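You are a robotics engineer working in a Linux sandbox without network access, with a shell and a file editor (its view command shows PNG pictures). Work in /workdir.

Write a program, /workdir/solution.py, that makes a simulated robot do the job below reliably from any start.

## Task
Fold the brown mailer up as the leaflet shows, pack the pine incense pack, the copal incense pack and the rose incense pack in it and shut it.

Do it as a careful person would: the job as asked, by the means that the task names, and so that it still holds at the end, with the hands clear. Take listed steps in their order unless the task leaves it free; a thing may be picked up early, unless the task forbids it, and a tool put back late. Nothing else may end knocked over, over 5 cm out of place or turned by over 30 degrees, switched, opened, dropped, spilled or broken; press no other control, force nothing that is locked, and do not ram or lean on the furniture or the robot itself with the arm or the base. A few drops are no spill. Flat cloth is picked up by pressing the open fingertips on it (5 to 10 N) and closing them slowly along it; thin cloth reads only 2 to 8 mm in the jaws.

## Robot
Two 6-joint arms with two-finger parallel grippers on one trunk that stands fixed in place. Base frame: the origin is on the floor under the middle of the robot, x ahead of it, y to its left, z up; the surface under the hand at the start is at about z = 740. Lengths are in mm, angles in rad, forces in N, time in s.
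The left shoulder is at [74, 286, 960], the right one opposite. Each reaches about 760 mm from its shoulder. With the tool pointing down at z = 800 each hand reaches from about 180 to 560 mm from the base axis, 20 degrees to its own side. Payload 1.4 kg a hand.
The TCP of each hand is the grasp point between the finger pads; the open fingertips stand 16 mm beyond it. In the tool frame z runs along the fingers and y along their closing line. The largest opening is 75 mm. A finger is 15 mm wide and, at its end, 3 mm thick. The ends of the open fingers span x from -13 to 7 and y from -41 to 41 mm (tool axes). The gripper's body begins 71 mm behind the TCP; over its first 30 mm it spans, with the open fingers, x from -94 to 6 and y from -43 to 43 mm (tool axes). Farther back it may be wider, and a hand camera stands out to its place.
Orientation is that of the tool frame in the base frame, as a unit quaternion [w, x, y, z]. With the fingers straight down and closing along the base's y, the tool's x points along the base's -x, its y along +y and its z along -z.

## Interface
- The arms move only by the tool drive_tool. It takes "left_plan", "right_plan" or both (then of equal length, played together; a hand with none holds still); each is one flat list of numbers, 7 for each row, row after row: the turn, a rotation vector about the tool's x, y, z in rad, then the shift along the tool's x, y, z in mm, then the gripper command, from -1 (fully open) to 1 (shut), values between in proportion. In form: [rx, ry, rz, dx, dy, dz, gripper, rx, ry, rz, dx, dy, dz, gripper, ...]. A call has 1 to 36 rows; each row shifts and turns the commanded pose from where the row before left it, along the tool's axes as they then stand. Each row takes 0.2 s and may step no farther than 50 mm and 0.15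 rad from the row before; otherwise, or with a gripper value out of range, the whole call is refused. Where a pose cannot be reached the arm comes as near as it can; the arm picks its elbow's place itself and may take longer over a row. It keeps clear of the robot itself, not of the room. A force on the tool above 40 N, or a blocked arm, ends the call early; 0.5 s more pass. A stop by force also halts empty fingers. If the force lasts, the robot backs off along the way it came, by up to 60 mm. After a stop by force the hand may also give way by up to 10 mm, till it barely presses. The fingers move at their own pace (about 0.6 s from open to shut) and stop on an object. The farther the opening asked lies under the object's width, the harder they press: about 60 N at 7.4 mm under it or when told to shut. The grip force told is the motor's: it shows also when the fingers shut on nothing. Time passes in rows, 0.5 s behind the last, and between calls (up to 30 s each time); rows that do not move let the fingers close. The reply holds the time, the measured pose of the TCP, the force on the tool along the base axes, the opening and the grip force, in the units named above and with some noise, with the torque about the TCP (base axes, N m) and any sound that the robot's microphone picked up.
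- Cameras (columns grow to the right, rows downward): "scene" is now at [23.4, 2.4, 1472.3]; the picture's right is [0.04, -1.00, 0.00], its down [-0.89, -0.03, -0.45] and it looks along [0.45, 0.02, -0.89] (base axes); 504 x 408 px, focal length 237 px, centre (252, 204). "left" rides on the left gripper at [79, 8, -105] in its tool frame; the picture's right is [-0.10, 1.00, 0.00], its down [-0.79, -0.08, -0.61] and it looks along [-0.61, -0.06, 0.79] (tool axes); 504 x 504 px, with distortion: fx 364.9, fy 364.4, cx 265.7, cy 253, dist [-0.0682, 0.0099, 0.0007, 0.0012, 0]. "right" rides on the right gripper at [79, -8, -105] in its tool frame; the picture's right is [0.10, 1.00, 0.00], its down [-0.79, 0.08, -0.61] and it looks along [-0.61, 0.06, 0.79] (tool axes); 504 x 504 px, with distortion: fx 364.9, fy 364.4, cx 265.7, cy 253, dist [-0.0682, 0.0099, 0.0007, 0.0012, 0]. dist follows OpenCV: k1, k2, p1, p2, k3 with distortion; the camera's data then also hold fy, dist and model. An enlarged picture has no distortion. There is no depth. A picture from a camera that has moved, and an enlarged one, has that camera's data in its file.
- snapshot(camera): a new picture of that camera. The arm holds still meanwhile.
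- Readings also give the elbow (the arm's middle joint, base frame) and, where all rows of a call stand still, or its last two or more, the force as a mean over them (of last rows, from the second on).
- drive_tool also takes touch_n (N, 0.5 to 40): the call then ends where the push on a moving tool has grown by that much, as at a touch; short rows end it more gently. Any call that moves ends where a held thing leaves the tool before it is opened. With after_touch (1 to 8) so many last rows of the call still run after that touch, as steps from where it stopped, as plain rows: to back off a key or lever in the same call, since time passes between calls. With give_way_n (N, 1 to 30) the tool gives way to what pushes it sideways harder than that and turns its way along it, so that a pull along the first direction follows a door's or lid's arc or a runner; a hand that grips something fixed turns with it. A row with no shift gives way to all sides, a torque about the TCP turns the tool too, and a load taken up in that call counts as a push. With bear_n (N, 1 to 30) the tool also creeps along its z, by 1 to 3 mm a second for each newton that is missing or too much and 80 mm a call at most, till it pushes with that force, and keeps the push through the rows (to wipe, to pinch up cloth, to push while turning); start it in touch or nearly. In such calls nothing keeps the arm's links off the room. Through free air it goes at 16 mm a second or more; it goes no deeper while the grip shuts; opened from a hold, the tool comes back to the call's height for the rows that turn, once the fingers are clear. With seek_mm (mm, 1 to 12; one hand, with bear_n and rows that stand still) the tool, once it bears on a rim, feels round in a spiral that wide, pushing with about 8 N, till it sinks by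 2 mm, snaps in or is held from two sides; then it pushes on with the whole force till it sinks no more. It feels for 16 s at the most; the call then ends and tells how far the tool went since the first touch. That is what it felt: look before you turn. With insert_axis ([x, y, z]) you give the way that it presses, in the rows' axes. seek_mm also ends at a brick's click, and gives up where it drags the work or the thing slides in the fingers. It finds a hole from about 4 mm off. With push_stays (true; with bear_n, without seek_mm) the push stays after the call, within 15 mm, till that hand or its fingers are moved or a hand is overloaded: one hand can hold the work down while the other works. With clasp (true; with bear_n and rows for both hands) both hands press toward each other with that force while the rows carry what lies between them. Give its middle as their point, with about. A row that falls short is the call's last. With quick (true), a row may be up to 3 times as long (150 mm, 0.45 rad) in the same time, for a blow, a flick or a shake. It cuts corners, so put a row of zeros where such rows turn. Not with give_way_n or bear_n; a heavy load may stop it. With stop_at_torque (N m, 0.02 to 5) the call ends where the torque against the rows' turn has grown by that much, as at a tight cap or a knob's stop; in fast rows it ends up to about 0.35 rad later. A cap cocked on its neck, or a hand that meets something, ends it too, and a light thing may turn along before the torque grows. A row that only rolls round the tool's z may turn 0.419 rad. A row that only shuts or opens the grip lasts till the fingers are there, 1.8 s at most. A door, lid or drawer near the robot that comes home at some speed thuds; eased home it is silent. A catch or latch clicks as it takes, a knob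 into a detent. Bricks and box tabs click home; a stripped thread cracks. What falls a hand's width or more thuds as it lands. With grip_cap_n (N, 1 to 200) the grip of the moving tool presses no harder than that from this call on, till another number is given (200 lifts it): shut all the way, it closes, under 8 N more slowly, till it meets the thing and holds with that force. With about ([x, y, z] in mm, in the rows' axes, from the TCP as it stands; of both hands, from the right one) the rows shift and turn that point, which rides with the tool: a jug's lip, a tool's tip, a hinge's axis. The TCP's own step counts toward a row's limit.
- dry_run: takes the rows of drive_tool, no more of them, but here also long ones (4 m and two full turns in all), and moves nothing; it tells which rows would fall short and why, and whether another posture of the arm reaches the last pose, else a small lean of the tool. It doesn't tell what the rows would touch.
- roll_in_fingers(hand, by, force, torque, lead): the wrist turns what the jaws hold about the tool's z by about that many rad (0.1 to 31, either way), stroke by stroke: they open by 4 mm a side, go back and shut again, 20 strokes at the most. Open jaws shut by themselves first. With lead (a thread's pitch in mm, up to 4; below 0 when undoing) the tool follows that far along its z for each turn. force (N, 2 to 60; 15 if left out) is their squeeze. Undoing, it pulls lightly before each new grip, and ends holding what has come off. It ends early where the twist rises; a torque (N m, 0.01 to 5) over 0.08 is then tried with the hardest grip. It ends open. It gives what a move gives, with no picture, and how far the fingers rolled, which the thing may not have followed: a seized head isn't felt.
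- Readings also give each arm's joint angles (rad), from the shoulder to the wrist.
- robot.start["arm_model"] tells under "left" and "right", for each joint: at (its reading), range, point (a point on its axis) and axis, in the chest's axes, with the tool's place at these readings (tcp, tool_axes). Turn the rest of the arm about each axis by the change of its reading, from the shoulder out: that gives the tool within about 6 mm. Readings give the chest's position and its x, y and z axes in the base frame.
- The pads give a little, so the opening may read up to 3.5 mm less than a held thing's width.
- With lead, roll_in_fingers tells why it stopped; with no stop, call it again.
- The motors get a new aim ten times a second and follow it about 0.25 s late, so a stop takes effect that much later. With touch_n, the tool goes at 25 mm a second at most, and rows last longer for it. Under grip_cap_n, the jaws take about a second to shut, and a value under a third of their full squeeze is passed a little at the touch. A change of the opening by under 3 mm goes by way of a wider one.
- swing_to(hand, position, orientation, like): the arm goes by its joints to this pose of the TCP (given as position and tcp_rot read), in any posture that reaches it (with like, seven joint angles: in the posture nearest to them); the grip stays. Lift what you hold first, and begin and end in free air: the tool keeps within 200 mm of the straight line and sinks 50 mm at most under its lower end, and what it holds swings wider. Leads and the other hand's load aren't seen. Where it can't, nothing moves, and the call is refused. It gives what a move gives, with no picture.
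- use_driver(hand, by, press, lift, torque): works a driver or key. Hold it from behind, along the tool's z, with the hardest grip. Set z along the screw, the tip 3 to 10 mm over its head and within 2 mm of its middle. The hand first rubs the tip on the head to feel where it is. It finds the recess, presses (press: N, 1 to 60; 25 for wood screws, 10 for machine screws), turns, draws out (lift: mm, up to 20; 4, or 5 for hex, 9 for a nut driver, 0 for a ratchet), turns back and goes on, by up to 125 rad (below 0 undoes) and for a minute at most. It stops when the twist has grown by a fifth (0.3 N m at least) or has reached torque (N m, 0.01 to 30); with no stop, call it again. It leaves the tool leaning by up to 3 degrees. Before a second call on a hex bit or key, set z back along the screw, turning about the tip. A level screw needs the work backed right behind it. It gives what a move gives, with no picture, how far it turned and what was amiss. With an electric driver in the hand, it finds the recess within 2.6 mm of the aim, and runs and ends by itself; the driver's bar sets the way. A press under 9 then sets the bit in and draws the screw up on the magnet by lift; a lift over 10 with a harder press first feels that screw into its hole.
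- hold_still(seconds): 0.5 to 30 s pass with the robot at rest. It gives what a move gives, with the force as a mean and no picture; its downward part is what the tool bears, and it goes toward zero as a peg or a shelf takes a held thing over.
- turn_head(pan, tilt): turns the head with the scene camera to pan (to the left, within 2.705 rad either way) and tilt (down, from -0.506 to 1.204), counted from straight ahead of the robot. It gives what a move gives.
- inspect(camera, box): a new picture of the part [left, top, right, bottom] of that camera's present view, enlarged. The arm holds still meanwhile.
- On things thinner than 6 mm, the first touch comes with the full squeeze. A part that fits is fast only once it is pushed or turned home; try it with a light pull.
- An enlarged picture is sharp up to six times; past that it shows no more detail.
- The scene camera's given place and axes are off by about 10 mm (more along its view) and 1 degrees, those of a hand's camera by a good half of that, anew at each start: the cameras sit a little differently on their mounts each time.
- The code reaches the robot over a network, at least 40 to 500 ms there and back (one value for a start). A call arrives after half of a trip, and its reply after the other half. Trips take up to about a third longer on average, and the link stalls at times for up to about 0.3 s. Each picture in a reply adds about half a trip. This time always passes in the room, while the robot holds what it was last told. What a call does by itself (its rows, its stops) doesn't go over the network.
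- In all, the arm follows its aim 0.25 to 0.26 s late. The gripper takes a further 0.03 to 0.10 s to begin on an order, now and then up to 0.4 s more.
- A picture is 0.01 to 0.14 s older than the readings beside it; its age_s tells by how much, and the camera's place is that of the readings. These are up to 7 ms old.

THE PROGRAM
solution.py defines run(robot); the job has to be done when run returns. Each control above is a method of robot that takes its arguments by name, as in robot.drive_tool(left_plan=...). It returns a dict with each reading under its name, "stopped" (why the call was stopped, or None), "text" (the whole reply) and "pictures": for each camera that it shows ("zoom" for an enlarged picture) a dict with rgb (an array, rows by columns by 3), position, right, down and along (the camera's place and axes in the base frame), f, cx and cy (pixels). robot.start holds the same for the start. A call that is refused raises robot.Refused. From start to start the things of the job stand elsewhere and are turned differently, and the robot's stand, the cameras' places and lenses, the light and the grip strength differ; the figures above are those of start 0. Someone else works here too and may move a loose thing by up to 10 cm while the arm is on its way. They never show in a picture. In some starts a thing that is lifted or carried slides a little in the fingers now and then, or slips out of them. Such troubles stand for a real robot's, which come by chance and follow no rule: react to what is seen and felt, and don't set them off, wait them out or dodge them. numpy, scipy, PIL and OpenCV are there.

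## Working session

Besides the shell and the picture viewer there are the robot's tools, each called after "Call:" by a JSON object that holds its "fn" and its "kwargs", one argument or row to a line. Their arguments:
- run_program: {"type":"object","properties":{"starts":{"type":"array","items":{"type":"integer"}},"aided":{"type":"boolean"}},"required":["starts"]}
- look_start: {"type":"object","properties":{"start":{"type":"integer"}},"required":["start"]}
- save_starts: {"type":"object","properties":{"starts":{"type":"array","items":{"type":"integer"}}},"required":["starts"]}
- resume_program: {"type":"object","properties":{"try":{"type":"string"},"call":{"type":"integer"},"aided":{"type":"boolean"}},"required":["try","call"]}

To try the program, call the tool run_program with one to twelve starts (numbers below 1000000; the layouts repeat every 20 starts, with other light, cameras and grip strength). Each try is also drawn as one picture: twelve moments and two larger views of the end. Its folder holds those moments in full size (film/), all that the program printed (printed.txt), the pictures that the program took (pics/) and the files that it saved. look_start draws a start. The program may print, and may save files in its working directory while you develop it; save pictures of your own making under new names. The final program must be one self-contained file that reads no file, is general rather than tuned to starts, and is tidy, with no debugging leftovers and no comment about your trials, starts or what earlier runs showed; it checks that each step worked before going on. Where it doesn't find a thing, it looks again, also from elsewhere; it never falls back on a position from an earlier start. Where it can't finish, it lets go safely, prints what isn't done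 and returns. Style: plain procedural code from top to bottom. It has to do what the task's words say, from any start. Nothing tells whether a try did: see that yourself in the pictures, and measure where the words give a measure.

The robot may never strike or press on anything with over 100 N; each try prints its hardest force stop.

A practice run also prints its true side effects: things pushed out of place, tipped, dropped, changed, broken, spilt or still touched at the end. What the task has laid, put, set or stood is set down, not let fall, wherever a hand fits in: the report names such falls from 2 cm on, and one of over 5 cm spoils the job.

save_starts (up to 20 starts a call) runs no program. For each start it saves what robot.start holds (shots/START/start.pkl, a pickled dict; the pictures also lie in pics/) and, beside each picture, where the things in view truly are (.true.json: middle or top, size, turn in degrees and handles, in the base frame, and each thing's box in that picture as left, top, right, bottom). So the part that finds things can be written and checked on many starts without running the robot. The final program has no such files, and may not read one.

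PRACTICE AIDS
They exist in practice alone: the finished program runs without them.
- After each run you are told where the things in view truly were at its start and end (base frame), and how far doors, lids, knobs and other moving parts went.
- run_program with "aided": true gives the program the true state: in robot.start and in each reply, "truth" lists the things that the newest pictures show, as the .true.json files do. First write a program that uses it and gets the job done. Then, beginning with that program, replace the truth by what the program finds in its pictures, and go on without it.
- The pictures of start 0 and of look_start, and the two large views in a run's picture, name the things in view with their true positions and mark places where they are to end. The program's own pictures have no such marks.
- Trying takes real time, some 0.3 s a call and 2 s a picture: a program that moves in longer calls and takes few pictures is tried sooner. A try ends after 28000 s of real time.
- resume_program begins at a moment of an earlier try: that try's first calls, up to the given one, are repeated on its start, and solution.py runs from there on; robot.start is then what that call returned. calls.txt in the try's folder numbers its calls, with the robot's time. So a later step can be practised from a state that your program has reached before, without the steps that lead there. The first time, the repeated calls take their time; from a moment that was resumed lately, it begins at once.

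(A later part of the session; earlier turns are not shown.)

```bash
cd /workdir && ls && cat mk.sh && wc -l src/*.py
```

```text
__pycache__
cal0.py
clr.py
clrfit.py
cog.py
col.py
dl.sh
e.py
e_lid.py
ed.py
ef.py
er.py
fake.py
fk2.py
geo.py
hs.py
k0.py
kin.py
kp.py
lg.py
lp.py
lq.py
lt.py
mk.sh
mont.py
o1.txt
o2.txt
ov.py
p1.py
pics
pk.py
pk2.py
pk3.py
pk4.py
pk5.py
pk_samples.pkl
pl.py
plan.py
pm.py
ps.py
pu.py
rect.py
room.py
runs
shots
solution.py
src
src_073
src_074
src_075
src_ctx11
start0
state
t.py
t1.py
t2.py
t3.py
t5.py
t6.py
t7.py
tab.py
tipdbg.py
tipdbg2.py
tmp.png
tmp_kp.png
tmp_pk.png
tmp_room.png
tmp_tips.png
vis0.py
vt.py
#!/bin/bash
cd /workdir; cat src/[a-z]_*.py src/dev.py $1 > solution.py; python3 -m py_compile solution.py
   141 src/a_math.py
   235 src/b_see.py
   282 src/c_arm.py
    83 src/d_cal.py
   143 src/dev.py
   162 src/e_track.py
   464 src/f_fold.py
   115 src/g_packsee.py
   220 src/h_pack.py
   163 src/i_shut.py
   228 src/j_job.py
  2236 total
```

```bash
cd /workdir && cat src/i_shut.py src/j_job.py src/dev.py
```

```text
# ---------------------------------------------------------------- shutting the lid

def press_side(rig, side):
    """Shut fingertips press a side wall's top home again after the ears have lifted it."""
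    def goal_at(press):
        return box_goal(rig, mirrored(side, (-8, 108.5, 74)), ry(-14) @ leaning(side, 3, 90, 90), 0.0, vec(0, 0, -press))

    travel(rig, **{side: lifted(goal_at(0), 90)})
    settle(rig, side)
    drive(rig, 70, pause=1, **{side: [goal_at(0), goal_at(26)]})
    DEBUG("   top", tip_in_box(rig, side), live(rig).replace("t=", "top="))
    drive(rig, 200, **{side: [goal_at(0), moved(rig, side, goal_at(0), (-10, 10, 30)), moved(rig, side, goal_at(0), (-30, 120, 40))]})


def front_hold(rig, hand, middle, gap):
    """Jaws astride the upper half of the front wall; the hand leans away from the wings and the tuck flap."""
    return box_goal(rig, mirrored(hand, (middle, 45, 40)), ry(-8) @ leaning(hand, 26, 90, 90), gap)


def with_front_held(rig, hand, fold, *args):
    """One hand holds the tray by its front wall while the other folds a flap."""
    over = front_hold(rig, hand, -54, 40.0)
    travel(rig, **{hand: above(over, 105)})
    settle(rig, hand)
    drive(rig, 130, **{hand: [over]})
    if not 1 < grip(rig, hand, 0.0) < 9:
        raise Stopped("the front wall isn't in the jaws")
    rig["hold"] = hand, front_hold(rig, hand, -53, 0.0), 10
    drive(rig, 100, **{hand: [holding(rig, NO_FORCE)]})
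    fold(rig, *args)
    free = front_hold(rig, hand, -54, 22.0)
    drive(rig, 110, **{hand: [rig.pop("hold")[1], free, above(free, 88), moved(rig, hand, above(free, 110), (-30, 20, 0))]})


def pushed_forward(rig, angle):
    """The folds as a push on a flap that has turned by this angle takes the play out of the back wall."""
    share = np.clip(angle / 60, 0, 1)
    return dict(rig["folds"], back=rig["folds"]["back"] + share * (88 - rig["folds"]["back"]), lid=rig["folds"]["lid"] + 3 * share)


def fold_wing(rig, side):
    """One fingertip sweeps the wing round and the jaws pinch it towards the lid, so far that it stays square.

    Then they follow it back, the other fingertip behind the lid, since a wing that snaps back comes to rest too far out."""
    rest = rig["folds"][side + " wing"]

    def goal_at(angle, slack=75.0, clear=0.0, push=0.0):
        out = 2.5 + clear + 1.5 * (cos(angle) > 0)
        ahead = CARD / 2 + 45 * sin(angle) - out * cos(angle)
        gap = np.clip(ahead + slack, 0, 75)
        spot = 170, 102 + 45 * cos(angle) + out * sin(angle), ahead - gap / 2
        tip = on_panel(pushed_forward(rig, 60 if push else angle - rest), "lid", mirrored(side, spot))
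        return box_goal(rig, tip, leaning(side, 72, 90, 90), gap, vec(-push, 0, 0))

    start = moved(rig, side, goal_at(min(rest, 80), 80), (20, 0, 0))
    travel(rig, **{side: moved(rig, side, start, (0, 50, 0))})
    settle(rig, side)
    drive(rig, 110, **{side: [start]})
    drive(rig, 90, **{side: [goal_at(angle, 80, -3) for angle in np.arange(rest, 116, 19)] + [goal_at(130, 12)]}); PEEK(rig, 0)
    drive_held(rig, 50, side, [goal_at(146, 2, push=1), goal_at(165, 0, push=2)])
    grip(rig, side, 0.0, 25)
    DEBUG("   wing", in_box(rig["box"], rig["goal"][side][0]) - tip_in_box(rig, side), rig["read"][side + "_opening"], live(rig))
    drive_held(rig, 60, side, [goal_at(angle, 0, push=push) for angle, push in ((155, 2), (135, 2), (115, 1.5), (100, 0.5))], cap=200)
    DEBUG("   wing back", in_box(rig["box"], rig["goal"][side][0]) - tip_in_box(rig, side), rig["read"][side + "_opening"], live(rig))
    drive(rig, 40, **{side: [goal_at(78, 6, push=0.1)]})
    drive(rig, 200, **{side: [moved(rig, side, rig["goal"][side], (0, 55, 0))]}); PEEK(rig, 0)
    rig["folds"][side + " wing"] = 88.0


def fold_tuck(rig, target=110):
    """Take the tuck flap by its side edge and turn it forwards, drawing the lid back meanwhile so that its crease doesn't give.

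    Afterwards the lid takes the back wall upright again."""
    folds = rig["folds"]
    rest, after = folds["tuck"], max(folds["tuck"], set_after(target - 4))

    def goal_at(angle, back, lid=0.0, pull=0.0, gap=0.0, out=0):
        R, t = placing(dict(folds, back=back, lid=lid, tuck=angle), "tuck")
        axes = R @ rz(83 - out / 4) @ frame((-1, 0, 0), (0, 1, 0))
        return box_goal(rig, R @ (240, 72 + out, CARD / 2) + t, axes, gap, vec(pull, 0, 0))

    found = rest, folds["back"], folds["lid"]
    travel(rig, left=goal_at(*found, gap=56.0, out=90))
    drive(rig, 160, left=[goal_at(*found, gap=56.0, out=50)])
    settle(rig, "left")
    drive(rig, 110, left=[goal_at(*found, gap=56.0)])
    if not 1 < grip(rig, "left", 0.0) < 9:
        raise Stopped("the tuck flap isn't in the jaws")
    for angles in np.array_split(np.linspace(rest, target, 9), 3):
        drive_held(rig, 80, "left", [goal_at(angle, 80, 0, 2.5 * angle / target) for angle in angles], pause=1)
        DEBUG("   tuck", in_box(rig["box"], rig["goal"]["left"][0]) - tip_in_box(rig, "left"), rig["read"]["left_opening"], live(rig))
    drive_held(rig, 120, "left", [goal_at(80, 80, 0, 1), goal_at(after, 82)])
    drive_held(rig, 60, "left", [goal_at(after, 91, 6, -2)], pause=1)
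    DEBUG("   upright", in_box(rig["box"], rig["goal"]["left"][0]) - tip_in_box(rig, "left"), rig["read"]["left_opening"], live(rig))
    drive_held(rig, 60, "left", [goal_at(after, 91, 2)])
    grip(rig, "left", 30.0)
    drive(rig, 160, left=[goal_at(after, 91, 2, gap=30.0, out=60)]); PEEK(rig, 0)
    folds.update(tuck=after, back=90.0, lid=0.0)


def cradle_goal(rig, hand, lid, tuck, on_tuck, pitch, press, gap):
    """Jaws astride the ridge between lid and tuck flap, one fingertip on each."""
    folds, across = dict(rig["folds"], back=90.0, lid=lid, tuck=tuck), ry(-pitch)[:, 0]
    front = on_panel(folds, "tuck", (210.6 + on_tuck, 0, 0))
    face = panel_directions(folds, "lid")[1]
    gap = gap or (on_panel(folds, "lid", (160, 0, 0)) - front) @ face / (across @ face)
    return box_goal(rig, front + across * gap / 2, ry(-pitch) @ leaning(hand, 0, 90, 90), gap, vec(np.interp(lid, (17, 27, 45, 60), (-0.1, 0.08, 0.1, 0)), 0, -1) * press)


def lid_goal(rig, hand, lid, pitch, press, gap):
    """Open jaws whose far fingertip bears on the middle of the lid."""
    touch = on_panel(dict(rig["folds"], back=90.0, lid=lid), "lid", (169, 0, 0))
    return box_goal(rig, touch - ry(-pitch)[:, 0] * gap / 2, ry(-pitch) @ leaning(hand, 0, 90, 90), gap,
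                    vec(-0.7 * cos(lid), 0, -1) * press)


# The way down: the folds of lid and tuck flap, the near fingertip's distance from their crease, the hand's lean,
# its push and its opening (0: both fingertips touch).
CRADLE = ((8, 66, 52, 18, 0, 66.0), (14, 82, 53, 12, 1, 66.0), (17, 98, 52, 8, 2, 66.0), (20, 116, 50, 8, 4, 0),
          (27, 119, 50, 13, 6, 0), (36, 120, 50, 17, 6, 0), (45, 120, 49, 21, 6, 0), (53, 119, 46, 24, 7, 0),
          (60, 116, 39, 25, 7, 0))


def lower_lid(rig):
    """One hand's jaws bend the tuck flap in and bring the lid down, so that the flap goes in behind the front wall.

    The other hand guides the wing that stands farther out past its side wall."""
    guide = min(SIDE, key=lambda side: rig["folds"][side + " wing"])
    hand = OTHER[guide]

    def beside(out):
        return box_goal(rig, mirrored(guide, (14, out, 93)), leaning(guide, 68, 100, 90), 0.0)

    start = cradle_goal(rig, hand, 0, 42, 50, 22, 0, 66.0)
    travel(rig, **{hand: lifted(start, 240), guide: beside(150)})
    drive(rig, 120, **{hand: [start], guide: [beside(125)]})
    settle(rig, hand, guide)
    for step, out in zip(CRADLE, (116, 104, 97, 97, 99, 125, 150, 170, 190)):
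        drive(rig, 60, **{hand: [cradle_goal(rig, hand, *step)], guide: [beside(out)]})
        DEBUG("   cradle", step[:2], tip_in_box(rig, hand) - in_box(rig["box"], rig["goal"][hand][0]), rig["read"][hand + "_opening"], live(rig))
    for step in ((63, 6, 6, 46.0), (70, -4, 6, 75.0), (84, -6, 9, 75.0), (90, -6, 16, 75.0)):
        drive(rig, 60, **{hand: [lid_goal(rig, hand, *step)]})
        DEBUG("   lid", step[0], tip_in_box(rig, hand) - in_box(rig["box"], rig["goal"][hand][0]), live(rig))
    drive(rig, 100, **{hand: [lifted(rig["goal"][hand], 130)]}); PEEK(rig, 0)
    rig["folds"].update(lid=88.0, tuck=90.0)


def press_front(rig):
    """The tuck flap has pushed the front wall out: one hand holds the lid down, the other pushes the wall upright again."""
    def pusher(u, force=0):
        return box_goal(rig, (u, -40, 56), leaning("right", 40, 160, 80), 0.0, vec(force, 0, -0.3 * force))

    hold_down(rig, "left", (-2, 50), leaning("left", 25, 80, 90), 22, level=77)
    travel(rig, right=lifted(pusher(-80), 100))
    drive(rig, 140, right=[pusher(-76)])
    settle(rig, "right")
    drive_held(rig, 50, "right", [pusher(-58, 2), pusher(-51, 11)], pause=2)
    DEBUG("   front", tip_in_box(rig, "right"), tip_in_box(rig, "left"), live(rig))
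    drive_held(rig, 30, "right", [pusher(-58)])
    drive(rig, 160, right=[pusher(-80), lifted(pusher(-85), 110)])
    let_go(rig, 130); PEEK(rig, 0)


# ---------------------------------------------------------------- the job

def back_off(rig):
    """After a move that was cut short: open the hands a little, draw them back and up, the holding one last."""
    holder = rig.pop("hold", ("right",))[0]
    for hand in (OTHER[holder], holder):
        tip, R = tip_pose(rig, hand)
        gap = min(rig["read"][hand + "_opening"] + 18, 75.0)
        if tip[2] < TABLE + 150 or abs(in_box(rig["box"], tip)[1]) < 200:
            back = tip - 60 * R[:, 2], R, gap, NO_FORCE
            try:
                drive(rig, 100, 1, 200, **{hand: [(tip, R, gap, NO_FORCE), back, lifted(back, max(back[0][2] - TABLE, 110))]})
            except Stopped:
                pass
        restart_from_here(rig, hand, gap)


def attempt(rig, step, *args):
    """Do a step; if a move is cut short, back off. Gives what the step gives, or None."""
    try:
        return step(rig, *args)
    except Stopped as stop:
        DEBUG("STOPPED", step.__name__, stop); ALARM(rig)
        back_off(rig)


def review(rig, *unsure):
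    stand_aside(rig)
    locate(rig, *unsure)
    CHECK(rig)


def repeat(rig, what, done, unsure, step, *args):
    """Do a step and look at the mailer, until the step's purpose is seen to be met."""
    for _ in range(7):
        if done():
            return
        STAGE(rig, what)
        attempt(rig, step, *args)
        review(rig, *unsure)
    if not done():
        raise Failed(what + " didn't succeed")


def near(rig, place, within):
    return (abs(rig["box"] - place) < within).all()


def make_room(rig):
    """Lay the packs out of the blank's way; gives the y at which it is to be folded."""
    y, slack = None, 0
    for _ in range(9):
        view, packs = find_packs(rig, 3)
        if len(packs) < 3:
            raise Failed("not all three packs are seen")
        locate(rig)
        if y is not None and not any((oblong(place, *PACK[:2]) & working_room(rig["box"], y, slack + 4)[1]).any() for place in packs):
            return y
        plan = plan_room(rig, view, packs, slack)
        if plan is None:
            y, slack = None, slack + 12
            continue
        y, moves = plan
        DEBUG("   plan", y, slack, [spot for _, _, spot in moves])
        if not all(attempt(rig, move_pack, *move) for move in moves):
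            y = None
        elif not moves:
            return y
    raise Failed("the packs could not be laid aside")


def raise_back(rig, place):
    if rig["folds"]["back"] < 12 and not near(rig, place, (22, 35, 9)):
        slide(rig, place)
    elif rig["folds"]["back"] >= 12 or lift_front(rig):
        stand_aside(rig, "left")
        lift_back(rig)


def raise_front(rig):
    if rig["folds"]["front"] > 7 or lift_front(rig):
        stand_aside(rig)
        hold_down(rig, "left", (4, 6), leaning("left", 19, 25, 88), 23)
        if rig["folds"]["front"] < 35:
            push_front(rig, "right", 90)
        push_front(rig, "right", 113)
        let_go(rig)


def straighten(rig, place):
    take_front(rig, "right", -35)
    carry(rig, rig["box"] * (1, 1, 0), place)
    leave_front(rig)


def fold_side(rig, side):
    """The other hand holds the floor down while this one turns the ears in and rolls the side wall over them."""
    ears = [side + " back ear", side + " front ear"]
    hold_down(rig, *{"left": ("right", (15, -20), leaning("right", 29, 98, 108)), "right": ("left", (0, 25), leaning("left", 28, 95, 95))}[side])
    for _ in range(3):
        for ear in ears:
            if rig["folds"][ear] < 42:
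                push_ear(rig, side, ear.split()[1], 105)
        stand_aside(rig, side)
        locate(rig, *ears, "front"); CHECK(rig)
        if min(rig["folds"][ear] for ear in ears) >= 42:
            locked = roll_side(rig, side)
            let_go(rig)
            return locked
    let_go(rig)


def fold_walls(rig):
    y = make_room(rig)
    folds, aslant, straight = rig["folds"], vec(ASLANT[0], y, ASLANT[1]), vec(STRAIGHT, y, 0)
    repeat(rig, "sliding the blank into reach", lambda: near(rig, aslant, (12, 20, 5)), (), slide, aslant)
    repeat(rig, "raising the back wall", lambda: folds["back"] > 48, ("front", "back"), raise_back, aslant)
    repeat(rig, "raising the front wall", lambda: folds["front"] > 48, ("front", "back"), raise_front)
    repeat(rig, "turning the blank straight", lambda: near(rig, straight, (9, 20, 5)), ("front", "back"), straighten, straight)
    for side in ("right", "left"):
        repeat(rig, "raising the %s side" % side, lambda: folds[side + " inner"] > 10, (), lift_strip, side)
    for side in SIDE:
        STAGE(rig, "folding the %s side" % side)
        if not attempt(rig, fold_side, side):
            raise Failed("the %s side wall didn't lock" % side)
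        review(rig, "front", "back")


def square_walls(rig):
    if rig["box"][2] < 40 or rig["folds"]["back"] < 62:
        square_front(rig)
        carry(rig, vec(350, 0, 50))
        prop_lid(rig)
        leave_front(rig)
    take_front(rig, "right")
    carry(rig, TURNED)
    square_back(rig)
    leave_front(rig)


def turn_back(rig):
    """The left hand takes the tray by its front wall, from over the lid if need be, and turns the wall towards the robot."""
    if rig["box"][2] > 30:
        travel(rig, left=over_lid(rig, 150, 28.0))
        drive(rig, 220, left=[over_lid(rig, -25, 28.0)])
    take_front(rig, "left")
    carry(rig, PACKING)
    leave_front(rig)


def square_tray(rig):
    repeat(rig, "squaring the walls", lambda: rig["folds"]["back"] > 82, (), square_walls)
    repeat(rig, "turning the tray back", lambda: near(rig, PACKING, (14, 20, 7)), (), turn_back)


def pack_all(rig):
    packed = 0
    for _ in range(9):
        STAGE(rig, "pack %d" % packed)
        view, packs = find_packs(rig, 3 - packed)
        locate(rig); CHECK(rig)
        if len(packs) < 3 - packed:
            packed = max(packed, packs_in_tray(rig))
        if len(packs) < 3 - packed:
            raise Failed("a pack isn't seen")
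        if packed < 3:
            place = next_pack(view, packs)
            hand = hand_for(rig, place)
            lean = lean_for(hand, place)
            if lean is None:
                raise Failed("a pack lies out of reach")
            if attempt(rig, pick_pack, hand, place, lean) and attempt(rig, put_pack, hand, place, lean, packed):
                packed += 1
        if packed == 3:
            return
    raise Failed("a pack could not be put in")


def bend_flaps(rig):
    folds = rig["folds"]
    review(rig)
    repeat(rig, "turning the tray back", lambda: near(rig, PACKING, (20, 25, 9)), (), turn_back)
    STAGE(rig, "tops")
    for side in ("right", "left"):
        attempt(rig, press_side, side)
    review(rig)
    for side in ("right", "left"):
        repeat(rig, "folding the %s wing" % side, lambda: folds[side + " wing"] > 83, (side + " wing",),
               with_front_held, OTHER[side], fold_wing, side)
    repeat(rig, "folding the tuck flap", lambda: folds["tuck"] > 35, ("tuck",), with_front_held, "right", fold_tuck)


def shut_lid(rig):
    folds = rig["folds"]
    repeat(rig, "lowering the lid", lambda: folds["lid"] > 60, (), lower_lid)
    for presses in range(4):
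        seen = lid_in(rig["view"], rig["box"])
        STAGE(rig, "front %s" % seen)
        if seen is None or seen["lid"] < 74:
            raise Failed("the tuck flap didn't go in behind the front wall")
        if seen["lid"] > 87 and seen["front"] > (90, 84, 82, 78)[presses]:
            return
        if presses < 3:
            attempt(rig, press_front)
            for side in SIDE:
                attempt(rig, press_side, side)
            review(rig)
    raise Failed("the lid doesn't stay shut")


JOB = (("measuring the blank", survey), ("folding the walls", fold_walls), ("squaring the tray", square_tray),
       ("packing the incense", pack_all), ("folding the wings and the tuck flap", bend_flaps), ("shutting the lid", shut_lid))


def run(robot):
    rig = new_rig(robot)
    for k, (_, stage) in enumerate(JOB):
        try:
            stage(rig)
        except (Failed, robot.Refused) as trouble:
            DEBUG("FAILED", trouble, WHERE(trouble))
            print("Stopped:", trouble)
            print("Not done:", ", ".join(what for what, _ in JOB[k:]))
            back_off(rig)
            return
    print("The mailer is folded, packed and shut.")

import pickle, os
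from PIL import Image
np.set_printoptions(precision=1, suppress=True, linewidth=200)
import builtins
def DEBUG(*a, **k):
    with open("debug.txt", "a") as f: builtins.print(*a, **k, file=f)
START = {}
def key_of(robot): return "%.1f_%.1f_%.1f" % tuple(robot.start["pictures"]["scene"]["position"])
def cached(robot):
    rig = new_rig(robot); import glob
    old, _ = pickle.load(open("/workdir/state/cal_" + key_of(robot) + ".pkl", "rb"))
    for k in ("cal", "scene", "box"): rig[k] = old[k]
    centre_on_arms(rig); RIG[0] = rig
    return rig
def resumed(robot, start, box, **folds):
    rig = new_rig(type("S", (), {"start": pickle.load(open("/workdir/shots/%d/start.pkl" % start, "rb"))}))
    key = key_of(rig["robot"]); rig["robot"] = robot; rig["read"] = robot.hold_still(seconds=0.5)
    old, _ = pickle.load(open("/workdir/state/cal_" + key + ".pkl", "rb"))
    for k in ("cal", "scene", "box"): rig[k] = old[k]
    centre_on_arms(rig); RIG[0] = rig; rig["box"] = vec(*box); rig["folds"].update({k.replace("_", " "): v for k, v in folds.items()})
    for h in SIDE: restart_from_here(rig, h, rig["read"][h + "_opening"])
    return rig
LONG = {"front wall": "front", "back wall": "back", "lid": "lid", "tuck flap": "tuck"}
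for _s in ("left", "right"):
    for _n, _k in (("front ear", "front ear"), ("back ear", "back ear"), ("outer wall", "outer"), ("wall top", "top"), ("inner wall", "inner"), ("lid wing", "wing")):
        LONG[_s + " " + _n] = _s + " " + _k
def take(rig, T):
    for n, t in T.items():
        if "now" in t and n[13:] in LONG: rig["folds"][LONG[n[13:]]] = t["now"]
def live(rig):
    T = {t["name"]: t for t in rig["read"].get("truth", [])}; m = T.get("brown mailer")
    return " ".join("%s=%.1f" % (SHORT[n[13:]], t["now"]) for n, t in sorted(T.items()) if "now" in t and n[13:] in SHORT and abs(t["now"]) > 0.6) + (" | %.0f %.0f %.0f yaw %.0f tilt %.0f" % (*m["centre"], m["yaw"], m["tilt"]) if m else "")
def PEEK(rig, hand): DEBUG("      live", live(rig))
def learn(rig): take(rig, {t["name"]: t for t in rig["read"].get("truth", [])})
def focus(rig, at, half=120): truth(rig, "focus", at=at, half=half)
def sync(rig, tag=""):
    take(rig, truth(rig, "%s %.0fs" % (tag, rig["read"]["time"]), half=200))
    import json, glob; TRUE.append((tag, rig["box"].copy(), dict(rig["folds"]), rig["scene"].copy())); pickle.dump(TRUE, open("true.pkl", "wb"))
TRUE = []
def save(rig, name, **extra):
    pickle.dump(({k: v for k, v in rig.items() if k != "robot"}, extra), open(name + ".pkl", "wb"))
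def load(robot, path):
    rig, extra = pickle.load(open("/workdir/runs/" + path + ".pkl", "rb"))
    rig["robot"] = robot; RIG[0] = rig; rig.setdefault("clicks", 0); rig.setdefault("packs", [])
    if "goal" not in rig: rig["goal"] = {h: park_pose(h) for h in SIDE}
    if "box" in extra: rig["box"] = extra["box"]
    return rig, extra
SHORT = {"front wall": "F", "back wall": "B", "lid": "LID", "tuck flap": "TUCK"}
for _s in ("left", "right"):
    for _n, _k in (("front ear", "fe"), ("back ear", "be"), ("outer wall", "o"), ("wall top", "t"), ("inner wall", "i"), ("lid wing", "w")):
        SHORT[_s + " " + _n] = _s[0].upper() + _k
def truth(rig, tag="", cams=("scene",), at=None, half=260):
    T = {}
    for c in cams:
        if c == "scene":
            whole = shifted(rig["head"], rig["scene"])
            centre = in_room(rig["box"], (30, 0, 40) if at is None else at)
            x, y = project(whole, centre)
            w = half * whole["f"][0] / ((centre - whole["p"]) @ whole["R"][:, 2])
            r = rig["robot"].inspect(camera="scene", box=[int(x - w), int(y - 0.81 * w), int(x + w), int(y + 0.81 * w)])
        else:
            r = rig["robot"].snapshot(camera=c)
        for t in r.get("truth", []): T[t["name"]] = t
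    o = " ".join("%s=%.1f" % (SHORT[n[13:]], t["now"]) for n, t in sorted(T.items()) if "now" in t and n[13:] in SHORT and abs(t["now"]) > 0.6)
    m = T.get("brown mailer")
    print(tag, "|", o, "|", "%.0f %.0f %.0f yaw %.0f tilt %.0f" % (*m["centre"], m["yaw"], m["tilt"]) if m else "")
    return T
def state(rig, h, tag=""):
    p, R = tip_pose(rig, h)
    DEBUG(tag, h, "aim", in_box(rig["box"], rig["goal"][h][0]), "at", in_box(rig["box"], p), "F", rig["read"][h + "_force"], "gap", rig["read"][h + "_opening"], rig["read"]["stopped"] or "", rig["read"].get("sound", ""))
def bp(rig, p, R, gap=0.0, F=(0, 0, 0)):
    return in_room(rig["box"], p), rz(rig["box"][2]) @ R, gap, rz(rig["box"][2]) @ F
LOG = []
_drive = drive
STRICT = [True]
def drive(rig, *a, **k):
    try: _drive(rig, *a, **k)
    finally:
        known = ("time", "left_", "right_", "chest", "head", "left joints", "right joints", "stops so far")
        for line in rig["read"]["text"].split("\n"):
            if not line.startswith(known): DEBUG("   !! %.0fs" % rig["read"]["time"], line[:170])
def ALARM(rig):
    state(rig, "left"); state(rig, "right"); ALARMS.append(1)
    if len(ALARMS) > 4: raise Failed("too many stops")
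ALARMS = []
STAGES = []
def STAGE(rig, what):
    STAGES.append((what, rig["read"]["time"])); DEBUG("== %s %.0fs call %d" % (what, rig["read"]["time"], rig["robot"].calls)); save(rig, "s%03d" % rig["robot"].calls)
def CHECK(rig):
    T = {t["name"]: t for t in rig["robot"].last_truth}; m = T.get("brown mailer")
    DEBUG("   true", live({"read": {"truth": rig["robot"].last_truth}}), "| mine", rig["box"])
    if m and m["tilt"] > 50: raise Failed("toppled")

def swing(rig, h, g): return travel(rig, **{h: g})
def fg(rig, p, R, gap, side, F=(0, 0, 0)):
    return bp(rig, vec(*p) - R @ (0, side * gap / 2, 0), R, gap, F)

def fstate(rig, h, side, tag=""):
    p, R = tip_pose(rig, h); g = rig["goal"][h]
    print(tag, h[0], "aim", in_box(rig["box"], g[0] + g[1] @ (0, side * g[2] / 2, 0)), "at", in_box(rig["box"], p + R @ (0, side * g[2] / 2, 0)), "F", rig["read"][h + "_force"], "gap", rig["read"][h + "_opening"], rig["read"]["stopped"] or "", end=" ")


class Spy:
    def __init__(s, robot): s.r = robot; s.log = []; s.calls = 0; s.last_truth = []
    def __getattr__(s, n): return getattr(s.r, n)
    def inspect(s, **k):
        s.calls += 1; r = s.r.inspect(**k); s.last_truth = r.get("truth", []); return r
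    def snapshot(s, **k):
        s.calls += 1; return s.r.snapshot(**k)
    def drive_tool(s, **k):
        s.calls += 1
        r = s.r.drive_tool(**k); rig = RIG[0]
        s.log.append((k, {n: v for n, v in r.items() if n not in ("pictures", "truth")}, dict(rig["aim"]), dict(rig["goal"]), rig.get("box"), live({"read": r}))); return r
RIG = [None]
_run, _new_rig = run, new_rig
def new_rig(robot):
    RIG[0] = _new_rig(robot); return RIG[0]
def WHERE(e):
    import traceback; return STAGES[-1:], [f.name + ":%d" % f.lineno for f in traceback.extract_tb(e.__traceback__)][1:7]
def run(robot):
    robot = Spy(robot)
    try: main(robot)
    except Exception as e:
        import traceback; m = ("EXC", repr(e), STAGES[-1:], [f.name + ":%d" % f.lineno for f in traceback.extract_tb(e.__traceback__)][2:7]); print(*m); DEBUG(*m)
    pickle.dump(robot.log, open("log.pkl", "wb"))

def which(robot):
    import glob
    for f in glob.glob("/workdir/shots/*/start.pkl"):
        if np.allclose(pickle.load(open(f, "rb"))["pictures"]["scene"]["position"], robot.start["pictures"]["scene"]["position"]): return int(f.split("/")[-2])

KEPT = []
def KEEP(rig, view, unsure):
    KEPT.append((rig["read"]["time"], {k: view[k] for k in ("p", "R", "f", "c", "dist", "rgb", "hidden")}, rig["box"].copy(), dict(rig["folds"]), unsure, rig["robot"].last_truth)); pickle.dump(KEPT, open("kept.pkl", "wb"))

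def resume_rig(robot, *paths):
    def far(path):
        old = pickle.load(open("/workdir/runs/" + path + ".pkl", "rb"))[0]["read"]
        return abs(old["time"] - robot.start["time"]) + sum(np.linalg.norm(np.array(old[h + "_position"]) - robot.start[h + "_position"]) for h in SIDE)
    path = min(paths, key=far); rig = load(robot, path)[0]; DEBUG("resumed", path, far(path)); robot.calls = int(path[-3:]) + 1
    rig["read"] = robot.hold_still(seconds=0.5); rig.setdefault("view", None)
    return rig
```

```bash
cd /workdir && sed -i 's/live(rig).replace("t=", "top="))/str(live(rig)).replace("t=", "top="))/' src/i_shut.py && ./mk.sh ef.py && python3 fake.py 300 -20 0 0 2>&1 | tail -20; ./mk.sh e.py; cp -r src src_077; cat e.py
```

```text
  ?? travel:631 fold_wing:1760 | lreach -2 J4 @14/15
  ?? fold_wing:1761 with_front_held:1734 | lreach -2 J4 @0/1
  ?? fold_wing:1764 with_front_held:1734 | lpanel 2 finger80/left wing @3/4
  ?? grip:619 fold_wing:1765 | lpanel 2 rail/left wing @0/2
  ?? fold_wing:1767 with_front_held:1734 | lpanel 2 finger73/left wing @0/6
  ?? fold_wing:1770 with_front_held:1734 | lreach 3 J6 @1/2
  ?? with_front_held:1736 attempt:1888 | lreach 3 J6 @0/9
  ?? stand_aside:999 review:1895 | lreach 3 J6 @0/2
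== folding the tuck flap 572
  ?? fold_tuck:1794 with_front_held:1734 | lreach 5 J5 @2/10
  ?? fold_tuck:1794 with_front_held:1734 | lreach -15 J4 @8/10
== lowering the lid 612
  ?? lower_lid:1843 attempt:1888 | rpanel 0 finger59/tuck @1/2
  ?? lower_lid:1843 attempt:1888 | lreach -0 J6 @1/2
  ?? lower_lid:1846 attempt:1888 | lreach -0 J6 @0/4; rpanel -1 rail/tuck @3/4
  ?? lower_lid:1846 attempt:1888 | lreach -0 J6 @0/3; rpanel -5 rail/tuck @2/3
  ?? stand_aside:999 review:1895 | lreach -0 J6 @0/5
== front {'lid': 92, 'front': 81} 642
== front {'lid': 92, 'front': 90} 681
fake ok, 681 s, 373 calls
def main(robot):
    _run(robot)
```

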